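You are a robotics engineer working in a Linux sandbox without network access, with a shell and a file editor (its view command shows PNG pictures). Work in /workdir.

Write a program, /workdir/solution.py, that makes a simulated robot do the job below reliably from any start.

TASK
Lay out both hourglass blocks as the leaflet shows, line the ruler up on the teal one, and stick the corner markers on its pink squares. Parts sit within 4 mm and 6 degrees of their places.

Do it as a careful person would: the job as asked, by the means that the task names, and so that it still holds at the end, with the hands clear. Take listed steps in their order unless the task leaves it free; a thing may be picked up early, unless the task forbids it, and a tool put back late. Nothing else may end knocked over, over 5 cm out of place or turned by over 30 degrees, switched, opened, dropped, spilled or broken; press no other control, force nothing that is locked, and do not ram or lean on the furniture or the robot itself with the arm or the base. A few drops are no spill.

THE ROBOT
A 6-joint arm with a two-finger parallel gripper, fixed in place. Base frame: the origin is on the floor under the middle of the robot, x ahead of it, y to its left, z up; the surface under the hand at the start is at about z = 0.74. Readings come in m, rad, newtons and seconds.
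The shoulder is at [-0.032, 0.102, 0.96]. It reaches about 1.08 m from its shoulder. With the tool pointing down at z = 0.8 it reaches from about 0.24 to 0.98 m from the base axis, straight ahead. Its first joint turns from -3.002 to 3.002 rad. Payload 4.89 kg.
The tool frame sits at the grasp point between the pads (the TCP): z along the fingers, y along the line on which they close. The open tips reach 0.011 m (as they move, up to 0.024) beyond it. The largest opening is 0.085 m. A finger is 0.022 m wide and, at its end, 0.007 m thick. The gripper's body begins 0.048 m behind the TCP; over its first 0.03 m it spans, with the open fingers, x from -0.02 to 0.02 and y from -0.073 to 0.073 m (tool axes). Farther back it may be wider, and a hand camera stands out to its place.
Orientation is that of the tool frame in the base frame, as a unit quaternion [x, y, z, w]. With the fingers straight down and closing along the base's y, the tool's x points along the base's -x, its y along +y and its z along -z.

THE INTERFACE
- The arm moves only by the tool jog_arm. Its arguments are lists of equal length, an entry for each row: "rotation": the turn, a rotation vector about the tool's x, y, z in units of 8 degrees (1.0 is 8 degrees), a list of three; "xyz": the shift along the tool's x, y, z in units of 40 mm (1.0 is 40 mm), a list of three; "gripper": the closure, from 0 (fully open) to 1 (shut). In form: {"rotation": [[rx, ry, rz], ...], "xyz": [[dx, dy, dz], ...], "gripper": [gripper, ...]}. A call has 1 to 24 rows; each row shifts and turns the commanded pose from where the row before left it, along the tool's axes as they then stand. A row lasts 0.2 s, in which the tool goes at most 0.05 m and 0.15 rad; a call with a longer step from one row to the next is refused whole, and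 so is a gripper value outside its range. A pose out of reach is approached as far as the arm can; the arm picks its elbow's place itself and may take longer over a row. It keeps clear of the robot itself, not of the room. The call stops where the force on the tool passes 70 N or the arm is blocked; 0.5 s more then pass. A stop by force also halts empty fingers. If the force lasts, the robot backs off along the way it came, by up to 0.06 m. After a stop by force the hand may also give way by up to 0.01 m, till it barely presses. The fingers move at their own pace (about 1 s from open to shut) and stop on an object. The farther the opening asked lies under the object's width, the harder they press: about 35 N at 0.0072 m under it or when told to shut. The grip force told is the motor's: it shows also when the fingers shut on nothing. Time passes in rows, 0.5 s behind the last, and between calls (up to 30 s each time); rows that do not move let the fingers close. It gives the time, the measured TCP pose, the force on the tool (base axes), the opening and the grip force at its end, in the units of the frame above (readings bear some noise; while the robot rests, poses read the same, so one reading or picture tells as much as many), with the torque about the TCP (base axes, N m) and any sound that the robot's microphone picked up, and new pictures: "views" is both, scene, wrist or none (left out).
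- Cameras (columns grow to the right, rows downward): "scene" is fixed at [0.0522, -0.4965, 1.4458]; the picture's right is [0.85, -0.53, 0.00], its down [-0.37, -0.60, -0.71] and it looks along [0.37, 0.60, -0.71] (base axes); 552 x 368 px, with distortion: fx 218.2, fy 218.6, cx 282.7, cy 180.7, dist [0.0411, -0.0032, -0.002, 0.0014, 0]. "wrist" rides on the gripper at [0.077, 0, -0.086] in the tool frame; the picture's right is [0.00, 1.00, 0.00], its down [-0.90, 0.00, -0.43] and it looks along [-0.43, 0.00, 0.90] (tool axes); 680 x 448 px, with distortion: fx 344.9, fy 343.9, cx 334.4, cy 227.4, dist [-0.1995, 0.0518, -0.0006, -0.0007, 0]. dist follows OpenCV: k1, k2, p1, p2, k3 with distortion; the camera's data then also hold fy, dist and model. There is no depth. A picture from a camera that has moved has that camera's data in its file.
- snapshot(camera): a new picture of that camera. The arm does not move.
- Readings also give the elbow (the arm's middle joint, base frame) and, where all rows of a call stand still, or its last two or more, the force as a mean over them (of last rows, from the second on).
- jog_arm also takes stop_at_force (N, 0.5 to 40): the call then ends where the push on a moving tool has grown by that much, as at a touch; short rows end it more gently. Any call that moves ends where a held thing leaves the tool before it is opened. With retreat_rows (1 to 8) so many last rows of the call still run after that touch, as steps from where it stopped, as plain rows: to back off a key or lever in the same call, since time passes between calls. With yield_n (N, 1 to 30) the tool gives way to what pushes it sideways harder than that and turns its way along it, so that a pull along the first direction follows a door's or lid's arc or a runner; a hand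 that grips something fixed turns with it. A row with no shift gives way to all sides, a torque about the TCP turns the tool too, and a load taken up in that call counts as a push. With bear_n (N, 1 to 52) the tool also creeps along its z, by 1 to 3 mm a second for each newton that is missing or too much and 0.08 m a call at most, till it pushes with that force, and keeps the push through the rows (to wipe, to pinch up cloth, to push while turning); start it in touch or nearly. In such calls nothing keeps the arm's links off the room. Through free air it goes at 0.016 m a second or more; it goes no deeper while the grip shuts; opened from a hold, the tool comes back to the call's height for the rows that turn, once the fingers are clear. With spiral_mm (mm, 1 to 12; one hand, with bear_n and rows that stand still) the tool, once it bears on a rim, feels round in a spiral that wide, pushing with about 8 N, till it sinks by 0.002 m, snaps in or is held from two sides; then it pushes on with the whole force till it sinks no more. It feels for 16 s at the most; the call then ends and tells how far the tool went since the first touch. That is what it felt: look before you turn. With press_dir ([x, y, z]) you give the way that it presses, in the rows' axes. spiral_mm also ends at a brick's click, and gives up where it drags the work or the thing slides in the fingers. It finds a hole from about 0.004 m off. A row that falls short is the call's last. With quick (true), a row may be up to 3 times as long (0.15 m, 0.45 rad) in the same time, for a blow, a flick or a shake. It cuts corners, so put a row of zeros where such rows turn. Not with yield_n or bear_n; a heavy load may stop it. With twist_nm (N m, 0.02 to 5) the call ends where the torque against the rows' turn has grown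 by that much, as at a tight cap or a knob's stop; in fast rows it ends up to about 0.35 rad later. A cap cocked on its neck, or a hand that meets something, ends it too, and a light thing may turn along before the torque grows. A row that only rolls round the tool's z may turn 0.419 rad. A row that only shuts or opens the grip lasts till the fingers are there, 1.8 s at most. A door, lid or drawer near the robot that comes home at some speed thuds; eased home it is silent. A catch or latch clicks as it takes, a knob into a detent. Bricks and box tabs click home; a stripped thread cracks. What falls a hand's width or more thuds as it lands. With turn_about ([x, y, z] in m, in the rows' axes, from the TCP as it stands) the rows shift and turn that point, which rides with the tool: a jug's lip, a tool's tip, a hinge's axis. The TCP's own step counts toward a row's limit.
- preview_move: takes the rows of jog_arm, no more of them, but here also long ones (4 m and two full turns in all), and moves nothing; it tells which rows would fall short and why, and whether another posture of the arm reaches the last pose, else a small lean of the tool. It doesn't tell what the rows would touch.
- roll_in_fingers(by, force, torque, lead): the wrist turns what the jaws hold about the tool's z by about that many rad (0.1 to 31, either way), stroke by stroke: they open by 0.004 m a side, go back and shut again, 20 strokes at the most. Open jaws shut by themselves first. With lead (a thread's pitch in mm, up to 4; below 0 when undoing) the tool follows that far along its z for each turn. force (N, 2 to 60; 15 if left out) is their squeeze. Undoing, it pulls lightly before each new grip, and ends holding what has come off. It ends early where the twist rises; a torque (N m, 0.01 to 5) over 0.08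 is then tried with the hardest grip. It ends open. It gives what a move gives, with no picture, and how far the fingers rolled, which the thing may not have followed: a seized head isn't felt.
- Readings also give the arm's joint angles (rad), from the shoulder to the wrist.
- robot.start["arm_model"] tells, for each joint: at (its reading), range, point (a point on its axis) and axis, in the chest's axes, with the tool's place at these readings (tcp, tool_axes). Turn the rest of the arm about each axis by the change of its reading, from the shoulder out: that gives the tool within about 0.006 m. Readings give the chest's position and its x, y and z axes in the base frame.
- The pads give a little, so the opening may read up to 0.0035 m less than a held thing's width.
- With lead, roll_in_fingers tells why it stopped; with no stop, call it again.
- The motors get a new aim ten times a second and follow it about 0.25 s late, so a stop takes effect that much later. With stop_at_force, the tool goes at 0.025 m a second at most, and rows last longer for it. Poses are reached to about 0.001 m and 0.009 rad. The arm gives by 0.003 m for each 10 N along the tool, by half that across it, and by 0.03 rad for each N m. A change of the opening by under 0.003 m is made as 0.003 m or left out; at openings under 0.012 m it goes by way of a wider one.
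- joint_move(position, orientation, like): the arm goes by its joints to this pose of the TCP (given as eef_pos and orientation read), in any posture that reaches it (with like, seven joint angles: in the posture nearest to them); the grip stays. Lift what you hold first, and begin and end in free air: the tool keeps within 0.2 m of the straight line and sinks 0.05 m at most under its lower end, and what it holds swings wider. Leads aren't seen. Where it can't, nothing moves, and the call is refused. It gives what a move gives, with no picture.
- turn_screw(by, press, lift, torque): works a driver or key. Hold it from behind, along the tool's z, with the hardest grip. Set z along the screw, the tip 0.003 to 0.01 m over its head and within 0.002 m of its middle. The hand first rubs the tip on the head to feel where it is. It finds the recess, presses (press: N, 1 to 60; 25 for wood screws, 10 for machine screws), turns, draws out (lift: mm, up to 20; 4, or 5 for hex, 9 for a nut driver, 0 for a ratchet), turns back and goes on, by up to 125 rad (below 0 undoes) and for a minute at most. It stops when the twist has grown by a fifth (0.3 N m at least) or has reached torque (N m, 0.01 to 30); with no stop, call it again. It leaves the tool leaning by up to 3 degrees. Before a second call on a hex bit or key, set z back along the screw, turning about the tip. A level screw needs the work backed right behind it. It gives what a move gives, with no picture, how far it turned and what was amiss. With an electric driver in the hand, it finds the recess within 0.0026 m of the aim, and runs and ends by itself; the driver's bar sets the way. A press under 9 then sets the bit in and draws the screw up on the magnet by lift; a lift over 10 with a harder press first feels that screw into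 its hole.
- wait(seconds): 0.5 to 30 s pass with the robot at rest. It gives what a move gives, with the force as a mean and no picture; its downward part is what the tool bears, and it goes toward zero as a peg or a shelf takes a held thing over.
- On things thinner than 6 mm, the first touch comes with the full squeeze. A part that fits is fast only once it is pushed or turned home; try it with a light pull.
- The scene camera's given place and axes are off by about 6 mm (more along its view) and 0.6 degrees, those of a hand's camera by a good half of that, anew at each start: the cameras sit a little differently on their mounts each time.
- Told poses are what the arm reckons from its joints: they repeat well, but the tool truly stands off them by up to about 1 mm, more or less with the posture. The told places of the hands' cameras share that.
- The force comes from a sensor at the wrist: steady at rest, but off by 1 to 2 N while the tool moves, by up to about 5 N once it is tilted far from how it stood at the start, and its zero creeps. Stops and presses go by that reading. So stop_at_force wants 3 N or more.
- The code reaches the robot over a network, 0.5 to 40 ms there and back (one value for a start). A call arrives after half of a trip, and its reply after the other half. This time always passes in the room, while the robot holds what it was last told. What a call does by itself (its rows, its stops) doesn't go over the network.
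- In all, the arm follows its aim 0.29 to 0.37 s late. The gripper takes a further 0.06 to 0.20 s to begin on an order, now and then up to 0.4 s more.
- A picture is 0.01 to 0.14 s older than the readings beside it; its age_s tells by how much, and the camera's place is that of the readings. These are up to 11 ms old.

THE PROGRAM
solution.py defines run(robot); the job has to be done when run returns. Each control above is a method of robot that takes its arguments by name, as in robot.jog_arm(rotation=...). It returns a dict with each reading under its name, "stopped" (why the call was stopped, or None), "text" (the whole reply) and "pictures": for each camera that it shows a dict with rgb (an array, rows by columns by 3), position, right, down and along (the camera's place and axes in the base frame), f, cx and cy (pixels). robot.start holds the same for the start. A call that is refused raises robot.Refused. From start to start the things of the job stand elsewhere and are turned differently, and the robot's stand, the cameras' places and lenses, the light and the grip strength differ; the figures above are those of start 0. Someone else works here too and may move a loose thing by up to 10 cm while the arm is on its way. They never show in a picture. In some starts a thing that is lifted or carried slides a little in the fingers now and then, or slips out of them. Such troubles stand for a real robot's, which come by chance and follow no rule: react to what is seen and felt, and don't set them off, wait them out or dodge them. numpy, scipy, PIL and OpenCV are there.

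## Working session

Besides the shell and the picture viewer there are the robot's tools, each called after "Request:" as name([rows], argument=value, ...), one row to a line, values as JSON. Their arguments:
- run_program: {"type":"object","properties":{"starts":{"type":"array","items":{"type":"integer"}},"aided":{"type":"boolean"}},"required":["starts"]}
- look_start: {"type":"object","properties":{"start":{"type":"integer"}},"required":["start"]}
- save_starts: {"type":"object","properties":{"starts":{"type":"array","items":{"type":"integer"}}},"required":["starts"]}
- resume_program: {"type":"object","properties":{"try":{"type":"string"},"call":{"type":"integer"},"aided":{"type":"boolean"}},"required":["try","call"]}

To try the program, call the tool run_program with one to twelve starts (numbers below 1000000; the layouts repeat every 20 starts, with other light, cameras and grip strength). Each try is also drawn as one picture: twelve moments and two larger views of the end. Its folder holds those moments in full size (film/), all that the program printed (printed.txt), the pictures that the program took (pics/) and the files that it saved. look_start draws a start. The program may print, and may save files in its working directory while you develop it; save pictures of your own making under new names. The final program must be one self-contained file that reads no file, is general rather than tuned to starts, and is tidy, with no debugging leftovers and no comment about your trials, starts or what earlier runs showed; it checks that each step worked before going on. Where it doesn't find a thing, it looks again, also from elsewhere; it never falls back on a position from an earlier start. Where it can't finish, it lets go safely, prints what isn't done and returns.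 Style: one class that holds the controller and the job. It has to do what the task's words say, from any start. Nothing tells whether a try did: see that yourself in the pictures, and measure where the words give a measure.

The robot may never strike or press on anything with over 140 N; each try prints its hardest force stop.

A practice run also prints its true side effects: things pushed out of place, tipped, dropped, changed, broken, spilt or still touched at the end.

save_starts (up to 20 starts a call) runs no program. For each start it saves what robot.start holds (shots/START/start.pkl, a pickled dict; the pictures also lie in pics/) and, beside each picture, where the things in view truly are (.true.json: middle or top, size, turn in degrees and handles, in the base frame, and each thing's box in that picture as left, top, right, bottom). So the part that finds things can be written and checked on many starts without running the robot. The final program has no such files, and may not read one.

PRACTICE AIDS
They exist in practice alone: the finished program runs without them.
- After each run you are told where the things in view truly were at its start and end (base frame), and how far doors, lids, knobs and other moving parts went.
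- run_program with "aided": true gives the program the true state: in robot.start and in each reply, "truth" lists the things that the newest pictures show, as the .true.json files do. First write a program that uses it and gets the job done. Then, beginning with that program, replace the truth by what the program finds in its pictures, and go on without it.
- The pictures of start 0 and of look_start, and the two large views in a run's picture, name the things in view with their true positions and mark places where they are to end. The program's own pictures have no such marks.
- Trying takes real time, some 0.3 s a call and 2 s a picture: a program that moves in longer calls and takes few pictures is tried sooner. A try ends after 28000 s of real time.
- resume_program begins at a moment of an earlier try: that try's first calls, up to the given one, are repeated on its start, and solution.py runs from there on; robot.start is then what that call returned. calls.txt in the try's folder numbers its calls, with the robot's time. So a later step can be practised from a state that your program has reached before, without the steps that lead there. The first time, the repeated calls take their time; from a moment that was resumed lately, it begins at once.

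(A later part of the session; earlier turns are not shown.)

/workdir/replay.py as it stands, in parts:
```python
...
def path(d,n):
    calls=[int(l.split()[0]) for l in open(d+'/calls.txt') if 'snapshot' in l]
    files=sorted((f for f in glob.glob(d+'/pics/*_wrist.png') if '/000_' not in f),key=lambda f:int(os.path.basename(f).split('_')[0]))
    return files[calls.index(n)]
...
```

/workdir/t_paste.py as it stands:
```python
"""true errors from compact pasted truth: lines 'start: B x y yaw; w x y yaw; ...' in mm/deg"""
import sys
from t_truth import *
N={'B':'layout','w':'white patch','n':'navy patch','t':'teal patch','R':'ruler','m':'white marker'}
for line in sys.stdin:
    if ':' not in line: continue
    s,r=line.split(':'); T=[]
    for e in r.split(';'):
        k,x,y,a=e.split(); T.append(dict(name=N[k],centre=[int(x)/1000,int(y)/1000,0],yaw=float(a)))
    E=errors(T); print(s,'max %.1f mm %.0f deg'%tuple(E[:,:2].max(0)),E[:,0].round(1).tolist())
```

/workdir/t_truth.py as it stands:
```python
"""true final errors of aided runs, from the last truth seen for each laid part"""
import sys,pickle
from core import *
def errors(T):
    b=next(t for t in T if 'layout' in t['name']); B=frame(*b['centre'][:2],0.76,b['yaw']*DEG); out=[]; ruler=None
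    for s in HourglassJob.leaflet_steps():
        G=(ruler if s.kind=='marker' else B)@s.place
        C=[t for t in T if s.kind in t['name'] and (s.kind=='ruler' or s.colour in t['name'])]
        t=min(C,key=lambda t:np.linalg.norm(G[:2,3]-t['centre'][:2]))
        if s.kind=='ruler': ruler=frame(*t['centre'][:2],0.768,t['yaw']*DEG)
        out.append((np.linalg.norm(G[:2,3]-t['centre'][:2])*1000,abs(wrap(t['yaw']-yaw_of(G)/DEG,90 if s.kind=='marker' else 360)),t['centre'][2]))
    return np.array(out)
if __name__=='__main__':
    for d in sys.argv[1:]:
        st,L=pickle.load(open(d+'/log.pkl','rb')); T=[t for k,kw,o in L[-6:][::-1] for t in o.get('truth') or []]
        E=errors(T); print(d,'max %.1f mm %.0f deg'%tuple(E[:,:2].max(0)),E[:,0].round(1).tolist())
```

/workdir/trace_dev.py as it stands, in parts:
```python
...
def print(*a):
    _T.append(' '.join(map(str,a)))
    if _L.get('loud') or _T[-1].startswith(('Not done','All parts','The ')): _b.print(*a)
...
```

View /workdir/runs/038_start805/film.png

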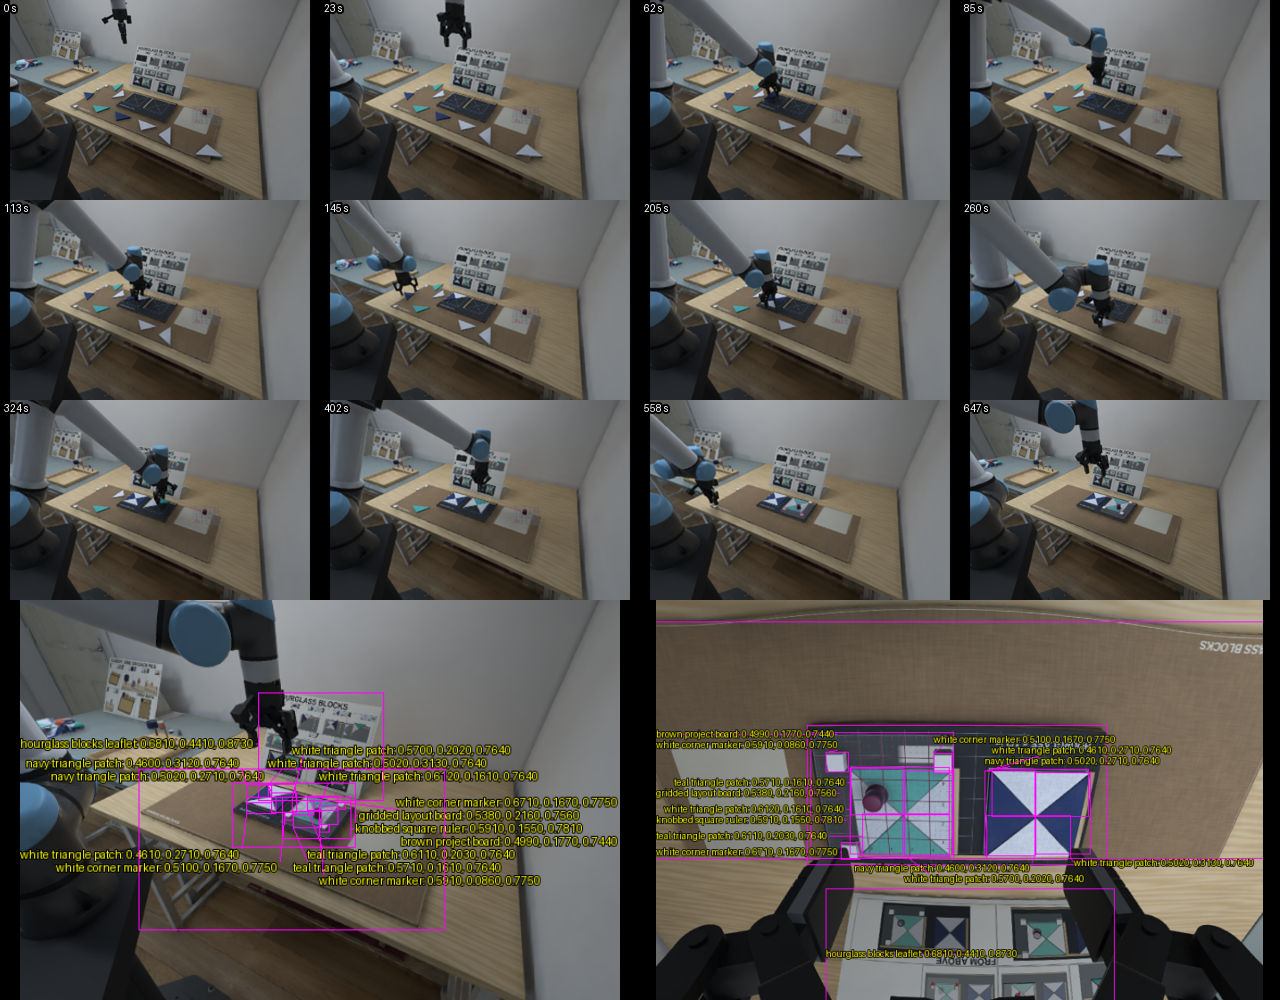

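Request:
run_program(starts=[812,813,814,815,816,817,818,819])

```text
start 812: the program ran to its end; ended at 549 s after 404 calls; force stops 0; side effects: none; picture: runs/039_start812/film.png
truly, at the start (base frame, m): gridded layout board middle [0.578, 0.246, 0.756], turned -45.0 degrees; white triangle patch middle [0.435, 0.418, 0.752], turned 45.0 degrees; navy triangle patch middle [0.201, 0.368, 0.752], turned -35.0 degrees; white triangle patch middle [0.732, -0.133, 0.752], turned 163.0 degrees; navy triangle patch middle [0.418, 0.159, 0.752], turned -27.0 degrees; teal triangle patch middle [0.37, 0.485, 0.752], turned 45.0 degrees; white triangle patch middle [0.618, -0.049, 0.752], turned 135.0 degrees; teal triangle patch middle [0.32, 0.329, 0.752], turned -135.0 degrees; white triangle patch middle [0.522, 0.047, 0.752], turned 108.0 degrees; knobbed square ruler middle [0.832, 0.054, 0.761], turned 36.0 degrees; white corner marker middle [0.265, 0.387, 0.752], turned 136.0 degrees; white corner marker middle [0.237, 0.49, 0.752], turned 172.0 degrees; white corner marker middle [0.342, 0.586, 0.752], turned -131.0 degrees; brown project board middle [0.539, 0.207, 0.744], turned -45.0 degrees; hourglass blocks leaflet middle [0.712, 0.458, 0.873], turned -48.0 degrees
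truly, at the end (base frame, m): gridded layout board middle [0.579, 0.246, 0.756], turned -45.0 degrees; white triangle patch middle [0.652, 0.191, 0.764], turned -135.0 degrees; navy triangle patch middle [0.502, 0.342, 0.764], turned 45.0 degrees; white triangle patch middle [0.611, 0.233, 0.764], turned 45.0 degrees; navy triangle patch middle [0.542, 0.301, 0.764], turned -135.0 degrees; teal triangle patch middle [0.652, 0.233, 0.764], turned -45.0 degrees; white triangle patch middle [0.501, 0.301, 0.764], turned 135.0 degrees; teal triangle patch middle [0.61, 0.192, 0.764], turned 135.0 degrees; white triangle patch middle [0.543, 0.342, 0.764], turned -45.0 degrees; knobbed square ruler middle [0.631, 0.185, 0.781], turned -45.0 degrees; white corner marker middle [0.711, 0.197, 0.775], turned 135.0 degrees; white corner marker middle [0.63, 0.117, 0.775], turned 45.0 degrees; white corner marker middle [0.55, 0.196, 0.775], turned -135.0 degrees; brown project board middle [0.539, 0.207, 0.744], turned -45.0 degrees; hourglass blocks leaflet middle [0.712, 0.458, 0.873], turned -48.0 degrees
All parts are in their places.

start 813: the program ran to its end; ended at 553 s after 417 calls; force stops 0; side effects: none; picture: runs/039_start813/film.png
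truly, at the start (base frame, m): gridded layout board middle [0.655, 0.245, 0.756], turned -46.0 degrees; white triangle patch middle [0.513, 0.419, 0.752], turned 44.0 degrees; navy triangle patch middle [0.248, 0.38, 0.752], turned -85.0 degrees; white triangle patch middle [0.763, -0.121, 0.752], turned 14.0 degrees; navy triangle patch middle [0.487, 0.186, 0.752], turned -46.0 degrees; teal triangle patch middle [0.447, 0.485, 0.752], turned 44.0 degrees; white triangle patch middle [0.665, -0.029, 0.752], turned 14.0 degrees; teal triangle patch middle [0.397, 0.33, 0.752], turned -136.0 degrees; white triangle patch middle [0.563, 0.078, 0.752], turned -63.0 degrees; knobbed square ruler middle [0.913, -0.001, 0.761], turned -46.0 degrees; white corner marker middle [0.435, 0.276, 0.752], turned 118.0 degrees; white corner marker middle [0.315, 0.486, 0.752], turned -11.0 degrees; white corner marker middle [0.339, 0.271, 0.752], turned -4.0 degrees
truly, at the end (base frame, m): gridded layout board middle [0.655, 0.246, 0.756], turned -46.0 degrees; white triangle patch middle [0.727, 0.19, 0.764], turned -135.0 degrees; navy triangle patch middle [0.619, 0.3, 0.764], turned -135.0 degrees; white triangle patch middle [0.62, 0.342, 0.764], turned -45.0 degrees; navy triangle patch middle [0.578, 0.343, 0.764], turned 44.0 degrees; teal triangle patch middle [0.728, 0.232, 0.764], turned -45.0 degrees; white triangle patch middle [0.577, 0.301, 0.764], turned 134.0 degrees; teal triangle patch middle [0.687, 0.19, 0.764], turned 135.0 degrees; white triangle patch middle [0.687, 0.232, 0.764], turned 44.0 degrees; knobbed square ruler middle [0.706, 0.184, 0.781], turned -45.0 degrees; white corner marker middle [0.787, 0.197, 0.775], turned 135.0 degrees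; white corner marker middle [0.626, 0.198, 0.775], turned -45.0 degrees; white corner marker middle [0.705, 0.116, 0.775], turned -45.0 degrees; brown project board middle [0.615, 0.207, 0.744], turned -46.0 degrees; hourglass blocks leaflet middle [0.795, 0.462, 0.873], turned -44.0 degrees
The patch slipped out of the fingers.
All parts are in their places.

start 814: the program ran to its end; ended at 584 s after 458 calls; force stops 0; side effects: none; picture: runs/039_start814/film.png
truly, at the start (base frame, m): gridded layout board middle [0.609, 0.286, 0.756], turned -45.0 degrees; white triangle patch middle [0.465, 0.458, 0.752], turned 45.0 degrees; navy triangle patch middle [0.284, 0.434, 0.752], turned -135.0 degrees; white triangle patch middle [0.787, -0.076, 0.752], turned -10.0 degrees; navy triangle patch middle [0.402, 0.242, 0.752], turned -134.0 degrees; teal triangle patch middle [0.383, 0.588, 0.752], turned 161.0 degrees; white triangle patch middle [0.69, 0.043, 0.752], turned -116.0 degrees; teal triangle patch middle [0.35, 0.368, 0.752], turned -135.0 degrees; white triangle patch middle [0.535, 0.092, 0.752], turned -69.0 degrees; knobbed square ruler middle [0.92, 0.088, 0.761], turned -175.0 degrees; white corner marker middle [0.188, 0.398, 0.749], turned 40.0 degrees; brown project board middle [0.57, 0.247, 0.744], turned -45.0 degrees
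truly, at the end (base frame, m): gridded layout board middle [0.609, 0.287, 0.756], turned -45.0 degrees; white triangle patch middle [0.683, 0.231, 0.764], turned -135.0 degrees; navy triangle patch middle [0.532, 0.383, 0.764], turned 45.0 degrees; white triangle patch middle [0.642, 0.273, 0.764], turned 45.0 degrees; navy triangle patch middle [0.574, 0.341, 0.764], turned -135.0 degrees; teal triangle patch middle [0.641, 0.232, 0.764], turned 135.0 degrees; white triangle patch middle [0.532, 0.341, 0.764], turned 135.0 degrees; teal triangle patch middle [0.682, 0.273, 0.764], turned -45.0 degrees; white triangle patch middle [0.572, 0.383, 0.764], turned -45.0 degrees; knobbed square ruler middle [0.662, 0.225, 0.781], turned -45.0 degrees; white corner marker middle [0.742, 0.238, 0.775], turned -45.0 degrees; white corner marker middle [0.661, 0.157, 0.775], turned -135.0 degrees; white corner marker middle [0.58, 0.237, 0.775], turned 45.0 degrees; brown project board middle [0.57, 0.248, 0.744], turned -45.0 degrees; hourglass blocks leaflet middle [0.8, 0.461, 0.873], turned -34.0 degrees
The patch slipped out of the fingers.
The patch slipped out of the fingers.
The patch slipped out of the fingers.
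All parts are in their places.

start 815: the program ran to its end; ended at 654 s after 478 calls; force stops 0; side effects: none; picture: runs/039_start815/film.png
truly, at the start (base frame, m): gridded layout board middle [0.624, 0.341, 0.756], turned -44.0 degrees; white triangle patch middle [0.478, 0.512, 0.752], turned 46.0 degrees; navy triangle patch middle [0.29, 0.538, 0.752], turned 134.0 degrees; white triangle patch middle [0.739, -0.029, 0.752], turned 144.0 degrees; navy triangle patch middle [0.492, 0.231, 0.752], turned 52.0 degrees; teal triangle patch middle [0.362, 0.63, 0.752], turned -22.0 degrees; white triangle patch middle [0.776, 0.172, 0.752], turned -130.0 degrees; teal triangle patch middle [0.334, 0.385, 0.752], turned -112.0 degrees; white triangle patch middle [0.603, 0.149, 0.752], turned -58.0 degrees; knobbed square ruler middle [0.931, 0.133, 0.761], turned 131.0 degrees; white corner marker middle [0.195, 0.501, 0.752], turned 124.0 degrees
truly, at the end (base frame, m): gridded layout board middle [0.624, 0.342, 0.756], turned -44.0 degrees; white triangle patch middle [0.546, 0.396, 0.764], turned 136.0 degrees; navy triangle patch middle [0.587, 0.396, 0.764], turned -134.0 degrees; white triangle patch middle [0.586, 0.437, 0.764], turned -44.0 degrees; navy triangle patch middle [0.545, 0.437, 0.764], turned 46.0 degrees; teal triangle patch middle [0.656, 0.288, 0.764], turned 136.0 degrees; white triangle patch middle [0.698, 0.288, 0.764], turned -134.0 degrees; teal triangle patch middle [0.697, 0.329, 0.764], turned -44.0 degrees; white triangle patch middle [0.656, 0.329, 0.764], turned 46.0 degrees; knobbed square ruler middle [0.678, 0.281, 0.781], turned -45.0 degrees; white corner marker middle [0.598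, 0.292, 0.775], turned 45.0 degrees; white corner marker middle [0.759, 0.293, 0.775], turned 46.0 degrees; white corner marker middle [0.679, 0.213, 0.775], turned 136.0 degrees; brown project board middle [0.585, 0.302, 0.744], turned -44.0 degrees; hourglass blocks leaflet middle [0.83, 0.477, 0.873], turned -42.0 degrees
The patch slipped out of the fingers.
The patch slipped out of the fingers.
All parts are in their places.

start 816: the program ran to its end; ended at 662 s after 464 calls; force stops 0; side effects: none; picture: runs/039_start816/film.png
truly, at the start (base frame, m): gridded layout board middle [0.68, 0.216, 0.756], turned -45.0 degrees; white triangle patch middle [0.434, 0.557, 0.752], turned -177.0 degrees; navy triangle patch middle [0.355, 0.363, 0.752], turned -135.0 degrees; white triangle patch middle [0.809, -0.154, 0.752], turned -107.0 degrees; navy triangle patch middle [0.527, 0.144, 0.752], turned 45.0 degrees; teal triangle patch middle [0.47, 0.453, 0.752], turned 45.0 degrees; white triangle patch middle [0.722, -0.091, 0.752], turned 53.0 degrees; teal triangle patch middle [0.425, 0.221, 0.752], turned 166.0 degrees; white triangle patch middle [0.608, 0.035, 0.752], turned 170.0 degrees; knobbed square ruler middle [0.894, 0.02, 0.761], turned -45.0 degrees; white corner marker middle [0.257, 0.345, 0.752], turned -91.0 degrees; white corner marker middle [0.367, 0.285, 0.752], turned 23.0 degrees; white corner marker middle [0.536, 0.513, 0.749], turned -74.0 degrees; brown project board middle [0.641, 0.177, 0.744], turned -45.0 degrees
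truly, at the end (base frame, m): gridded layout board middle [0.68, 0.216, 0.756], turned -45.0 degrees; white triangle patch middle [0.753, 0.162, 0.764], turned -135.0 degrees; navy triangle patch middle [0.602, 0.312, 0.764], turned 45.0 degrees; white triangle patch middle [0.644, 0.312, 0.764], turned -45.0 degrees; navy triangle patch middle [0.644, 0.271, 0.764], turned -135.0 degrees; teal triangle patch middle [0.753, 0.203, 0.764], turned -45.0 degrees; white triangle patch middle [0.712, 0.202, 0.764], turned 45.0 degrees; teal triangle patch middle [0.712, 0.161, 0.764], turned 135.0 degrees; white triangle patch middle [0.603, 0.27, 0.764], turned 135.0 degrees; knobbed square ruler middle [0.732, 0.155, 0.781], turned -44.0 degrees; white corner marker middle [0.733, 0.087, 0.775], turned -134.0 degrees; white corner marker middle [0.812, 0.169, 0.775], turned 46.0 degrees; white corner marker middle [0.651, 0.167, 0.775], turned -44.0 degrees; brown project board middle [0.641, 0.177, 0.744], turned -45.0 degrees; hourglass blocks leaflet middle [0.903, 0.361, 0.873], turned -40.0 degrees
All parts are in their places.

start 817: the program ran to its end; ended at 578 s after 428 calls; force stops 0; side effects: none; picture: runs/039_start817/film.png
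truly, at the start (base frame, m): gridded layout board middle [0.609, 0.286, 0.756], turned -45.0 degrees; white triangle patch middle [0.427, 0.49, 0.752], turned -143.0 degrees; navy triangle patch middle [0.231, 0.448, 0.752], turned -18.0 degrees; white triangle patch middle [0.734, -0.108, 0.752], turned -67.0 degrees; navy triangle patch middle [0.436, 0.199, 0.752], turned -21.0 degrees; teal triangle patch middle [0.392, 0.625, 0.752], turned 62.0 degrees; white triangle patch middle [0.649, -0.021, 0.752], turned -128.0 degrees; teal triangle patch middle [0.35, 0.368, 0.752], turned -135.0 degrees; white triangle patch middle [0.541, 0.117, 0.752], turned 33.0 degrees; knobbed square ruler middle [0.876, 0.016, 0.761], turned -107.0 degrees; white corner marker middle [0.391, 0.327, 0.752], turned -141.0 degrees; white corner marker middle [0.281, 0.564, 0.749], turned 141.0 degrees; white corner marker middle [0.294, 0.523, 0.752], turned 31.0 degrees; brown project board middle [0.57, 0.247, 0.744], turned -45.0 degrees
truly, at the end (base frame, m): gridded layout board middle [0.609, 0.287, 0.756], turned -45.0 degrees; white triangle patch middle [0.641, 0.273, 0.764], turned 45.0 degrees; navy triangle patch middle [0.532, 0.383, 0.764], turned 45.0 degrees; white triangle patch middle [0.572, 0.383, 0.764], turned -45.0 degrees; navy triangle patch middle [0.573, 0.341, 0.764], turned -135.0 degrees; teal triangle patch middle [0.682, 0.273, 0.764], turned -45.0 degrees; white triangle patch middle [0.532, 0.341, 0.764], turned 135.0 degrees; teal triangle patch middle [0.642, 0.231, 0.764], turned 135.0 degrees; white triangle patch middle [0.683, 0.232, 0.764], turned -135.0 degrees; knobbed square ruler middle [0.662, 0.225, 0.781], turned -45.0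 degrees; white corner marker middle [0.662, 0.157, 0.775], turned -135.0 degrees; white corner marker middle [0.581, 0.237, 0.775], turned 45.0 degrees; white corner marker middle [0.742, 0.238, 0.775], turned 45.0 degrees; brown project board middle [0.57, 0.248, 0.744], turned -45.0 degrees; hourglass blocks leaflet middle [0.731, 0.498, 0.873], turned -47.0 degrees
All parts are in their places.

start 818: the program ran to its end; ended at 554 s after 412 calls; force stops 0; side effects: none; picture: runs/039_start818/film.png
truly, at the start (base frame, m): gridded layout board middle [0.506, 0.328, 0.756], turned -45.0 degrees; white triangle patch middle [0.361, 0.499, 0.752], turned 45.0 degrees; navy triangle patch middle [0.072, 0.456, 0.752], turned -32.0 degrees; white triangle patch middle [0.724, -0.045, 0.753], turned -160.0 degrees; navy triangle patch middle [0.321, 0.201, 0.75], turned -84.0 degrees; teal triangle patch middle [0.315, 0.663, 0.752], turned 143.0 degrees; white triangle patch middle [0.53, 0.029, 0.752], turned 94.0 degrees; teal triangle patch middle [0.247, 0.409, 0.752], turned -135.0 degrees; white triangle patch middle [0.429, 0.118, 0.752], turned -39.0 degrees; knobbed square ruler middle [0.795, 0.121, 0.761], turned 45.0 degrees; white corner marker middle [0.26, 0.521, 0.752], turned 69.0 degrees; white corner marker middle [0.278, 0.32, 0.752], turned 140.0 degrees; white corner marker middle [0.164, 0.5, 0.752], turned -77.0 degrees; brown project board middle [0.467, 0.289, 0.744], turned -45.0 degrees; hourglass blocks leaflet middle [0.638, 0.531, 0.873], turned -48.0 degrees
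truly, at the end (base frame, m): gridded layout board middle [0.506, 0.328, 0.756], turned -45.0 degrees; white triangle patch middle [0.469, 0.424, 0.764], turned -45.0 degrees; navy triangle patch middle [0.469, 0.382, 0.764], turned -135.0 degrees; white triangle patch middle [0.428, 0.382, 0.764], turned 135.0 degrees; navy triangle patch middle [0.428, 0.423, 0.764], turned 46.0 degrees; teal triangle patch middle [0.58, 0.314, 0.764], turned -45.0 degrees; white triangle patch middle [0.58, 0.273, 0.764], turned -135.0 degrees; teal triangle patch middle [0.538, 0.272, 0.764], turned 135.0 degrees; white triangle patch middle [0.538, 0.314, 0.764], turned 46.0 degrees; knobbed square ruler middle [0.558, 0.267, 0.781], turned -45.0 degrees; white corner marker middle [0.639, 0.28, 0.775], turned 45.0 degrees; white corner marker middle [0.558, 0.199, 0.775], turned 135.0 degrees; white corner marker middle [0.478, 0.28, 0.775], turned -135.0 degrees; brown project board middle [0.467, 0.289, 0.744], turned -45.0 degrees; hourglass blocks leaflet middle [0.638, 0.531, 0.873], turned -48.0 degrees
The patch slipped out of the fingers.
The patch slipped out of the fingers.
All parts are in their places.

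start 819: the program ran to its end; ended at 562 s after 434 calls; force stops 0; side effects: none; picture: runs/039_start819/film.png
truly, at the start (base frame, m): gridded layout board middle [0.644, 0.251, 0.756], turned -45.0 degrees; white triangle patch middle [0.5, 0.423, 0.752], turned 45.0 degrees; navy triangle patch middle [0.279, 0.345, 0.752], turned 30.0 degrees; white triangle patch middle [0.83, -0.143, 0.752], turned -97.0 degrees; navy triangle patch middle [0.415, 0.215, 0.752], turned 92.0 degrees; teal triangle patch middle [0.435, 0.489, 0.752], turned 45.0 degrees; white triangle patch middle [0.651, -0.046, 0.752], turned 24.0 degrees; teal triangle patch middle [0.386, 0.333, 0.752], turned -135.0 degrees; white triangle patch middle [0.505, 0.077, 0.749], turned -93.0 degrees; knobbed square ruler middle [0.938, 0.008, 0.761], turned -180.0 degrees; white corner marker middle [0.433, 0.577, 0.752], turned 136.0 degrees; white corner marker middle [0.317, 0.498, 0.752], turned -123.0 degrees
truly, at the end (base frame, m): gridded layout board middle [0.644, 0.252, 0.756], turned -45.0 degrees; white triangle patch middle [0.567, 0.306, 0.764], turned 135.0 degrees; navy triangle patch middle [0.567, 0.348, 0.764], turned 45.0 degrees; white triangle patch middle [0.677, 0.238, 0.764], turned 45.0 degrees; navy triangle patch middle [0.608, 0.306, 0.764], turned -135.0 degrees; teal triangle patch middle [0.718, 0.238, 0.764], turned -45.0 degrees; white triangle patch middle [0.608, 0.348, 0.764], turned -45.0 degrees; teal triangle patch middle [0.677, 0.197, 0.764], turned 135.0 degrees; white triangle patch middle [0.718, 0.197, 0.764], turned -135.0 degrees; knobbed square ruler middle [0.697, 0.19, 0.781], turned -45.0 degrees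; white corner marker middle [0.779, 0.203, 0.775], turned 135.0 degrees; white corner marker middle [0.697, 0.122, 0.775], turned 135.0 degrees; white corner marker middle [0.616, 0.203, 0.775], turned -135.0 degrees; brown project board middle [0.605, 0.212, 0.744], turned -45.0 degrees; hourglass blocks leaflet middle [0.834, 0.415, 0.873], turned -35.0 degrees
All parts are in their places.
```

```bash
cd /workdir && python3 t_paste.py <<'EOF'
812: B 579 246 -45; w 652 191 -135; n 502 342 45; w 611 233 45; n 542 301 -135; t 652 233 -45; w 501 301 135; t 610 192 135; w 543 342 -45; R 631 185 -45; m 711 197 135; m 630 117 45; m 550 196 -135
813: B 655 246 -46; w 727 190 -135; n 619 300 -135; w 620 342 -45; n 578 343 44; t 728 232 -45; w 577 301 134; t 687 190 135; w 687 232 44; R 706 184 -45; m 787 197 135; m 626 198 -45; m 705 116 -45
814: B 609 287 -45; w 683 231 -135; n 532 383 45; w 642 273 45; n 574 341 -135; t 641 232 135; w 532 341 135; t 682 273 -45; w 572 383 -45; R 662 225 -45; m 742 238 -45; m 661 157 -135; m 580 237 45
815: B 624 342 -44; w 546 396 136; n 587 396 -134; w 586 437 -44; n 545 437 46; t 656 288 136; w 698 288 -134; t 697 329 -44; w 656 329 46; R 678 281 -45; m 598 292 45; m 759 293 46; m 679 213 136
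816: B 680 216 -45; w 753 162 -135; n 602 312 45; w 644 312 -45; n 644 271 -135; t 753 203 -45; w 712 202 45; t 712 161 135; w 603 270 135; R 732 155 -44; m 733 87 -134; m 812 169 46; m 651 167 -44
817: B 609 287 -45; w 641 273 45; n 532 383 45; w 572 383 -45; n 573 341 -135; t 682 273 -45; w 532 341 135; t 642 231 135; w 683 232 -135; R 662 225 -45; m 662 157 -135; m 581 237 45; m 742 238 45
818: B 506 328 -45; w 469 424 -45; n 469 382 -135; w 428 382 135; n 428 423 46; t 580 314 -45; w 580 273 -135; t 538 272 135; w 538 314 46; R 558 267 -45; m 639 280 45; m 558 199 135; m 478 280 -135
819: B 644 252 -45; w 567 306 135; n 567 348 45; w 677 238 45; n 608 306 -135; t 718 238 -45; w 608 348 -45; t 677 197 135; w 718 197 -135; R 697 190 -45; m 779 203 135; m 697 122 135; m 616 203 -135
EOF
cmp solution.py runs/039_start819/solution.py && cmp solution.py runs/038_start800/solution.py && echo "solution.py is the tried build"
cat runs/038_start8*/printed.txt runs/039_start8*/printed.txt | sort | uniq -c
grep -l slipped runs/038_start8*/printed.txt runs/039_start8*/printed.txt | wc -l
python3 - <<'EOF'
import glob,os
from PIL import Image, ImageDraw
dirs=sorted(glob.glob('runs/038_start8*')+glob.glob('runs/039_start8*'))
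W,H=340,224
out=Image.new('RGB',(W*5,H*4))
for i,d in enumerate(dirs):
    f=sorted(glob.glob(d+'/pics/*wrist*.png')+glob.glob(d+'/pics/*wrist*.jpg'),key=lambda p:int(os.path.basename(p).split('_')[0]))[-1]
    im=Image.open(f).convert('RGB').resize((W,H),Image.LANCZOS)
    ImageDraw.Draw(im).text((4,4),d[-3:],fill=(255,255,0))
    out.paste(im,(W*(i%5),H*(i//5)))
out.save('tmp/ends.png'); print(len(dirs))
EOF
```

```text
812 max 2.0 mm 0 deg [0.7, 0.6, 1.4, 1.2, 1.3, 1.4, 0.8, 2.0, 1.3, 1.1, 1.0, 1.8]
813 max 1.8 mm 1 deg [1.5, 0.7, 1.2, 1.8, 0.8, 1.6, 1.0, 0.6, 1.2, 0.3, 1.0, 1.5]
814 max 1.4 mm 0 deg [0.7, 1.2, 1.0, 0.2, 0.6, 0.7, 0.6, 0.6, 0.2, 0.8, 1.0, 1.4]
815 max 2.0 mm 1 deg [1.0, 0.5, 0.5, 1.2, 1.0, 0.9, 0.6, 1.6, 0.2, 0.8, 1.0, 2.0]
816 max 1.6 mm 1 deg [1.0, 0.6, 0.9, 0.2, 0.5, 1.4, 1.6, 0.6, 1.3, 0.6, 0.2, 0.6]
817 max 1.2 mm 0 deg [0.7, 1.2, 0.1, 0.2, 0.5, 0.7, 0.6, 0.8, 0.2, 0.8, 0.0, 0.8]
818 max 1.3 mm 1 deg [0.9, 1.2, 1.1, 0.8, 0.5, 0.4, 0.6, 0.7, 1.3, 0.3, 0.0, 0.8]
819 max 1.2 mm 0 deg [0.7, 0.6, 0.1, 0.2, 0.6, 0.4, 0.6, 0.7, 0.2, 1.2, 0.0, 0.3]
solution.py is the tried build
     20 All parts are in their places.
      2 The marker slipped out of the fingers.
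     30 The patch slipped out of the fingers.
      1 The ruler slipped out of the fingers.
13
20
```

View /workdir/tmp/ends.png

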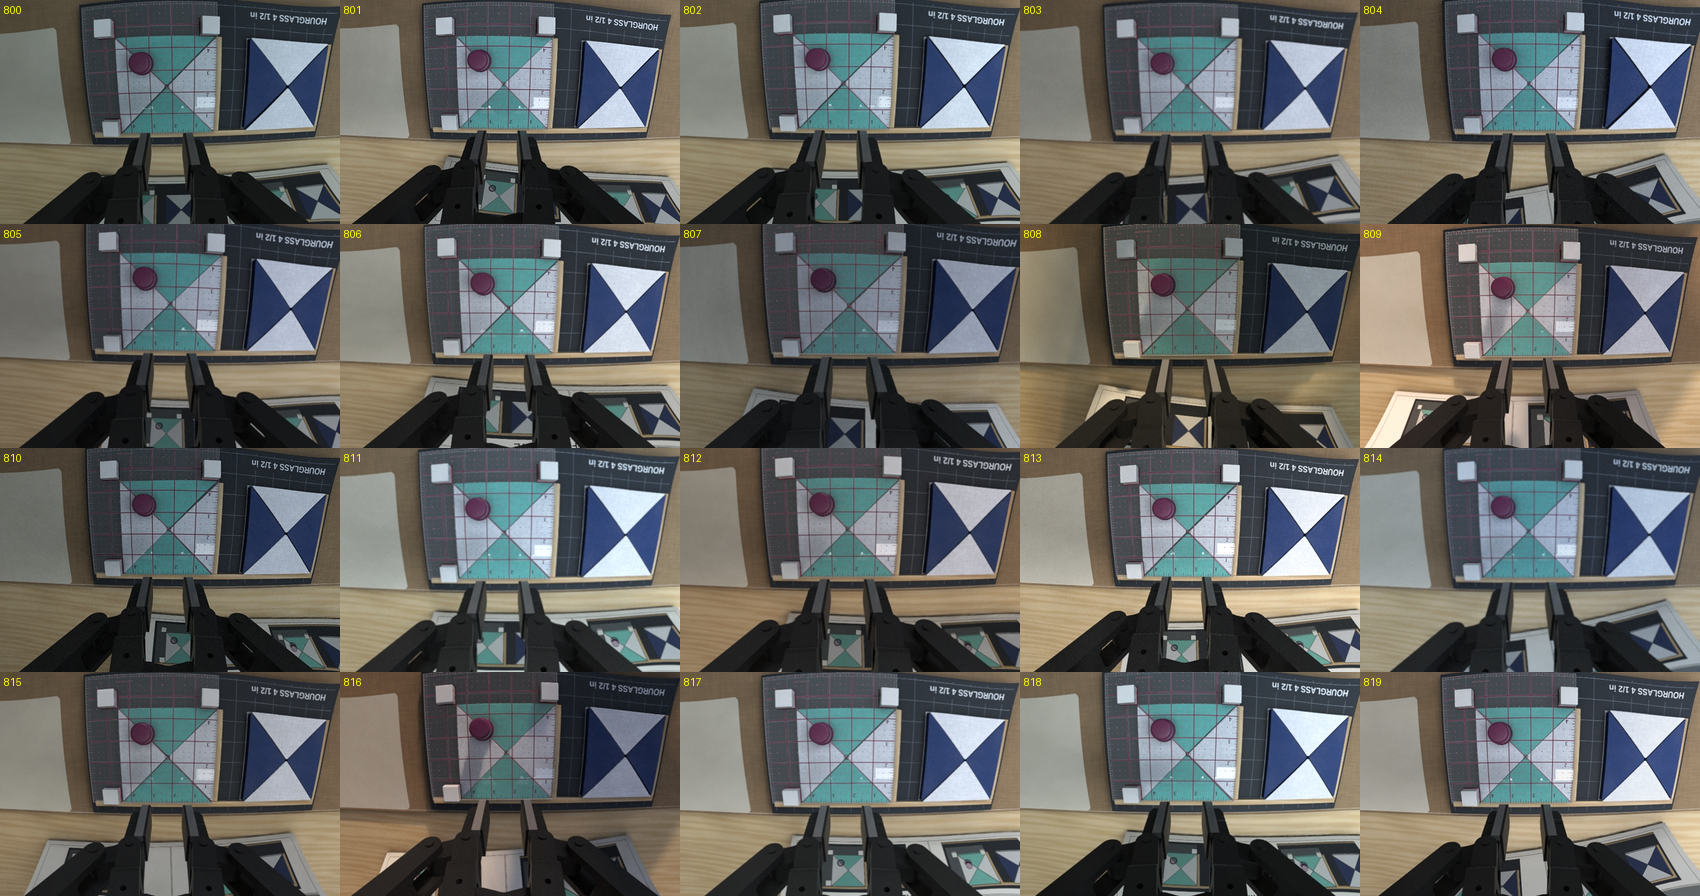

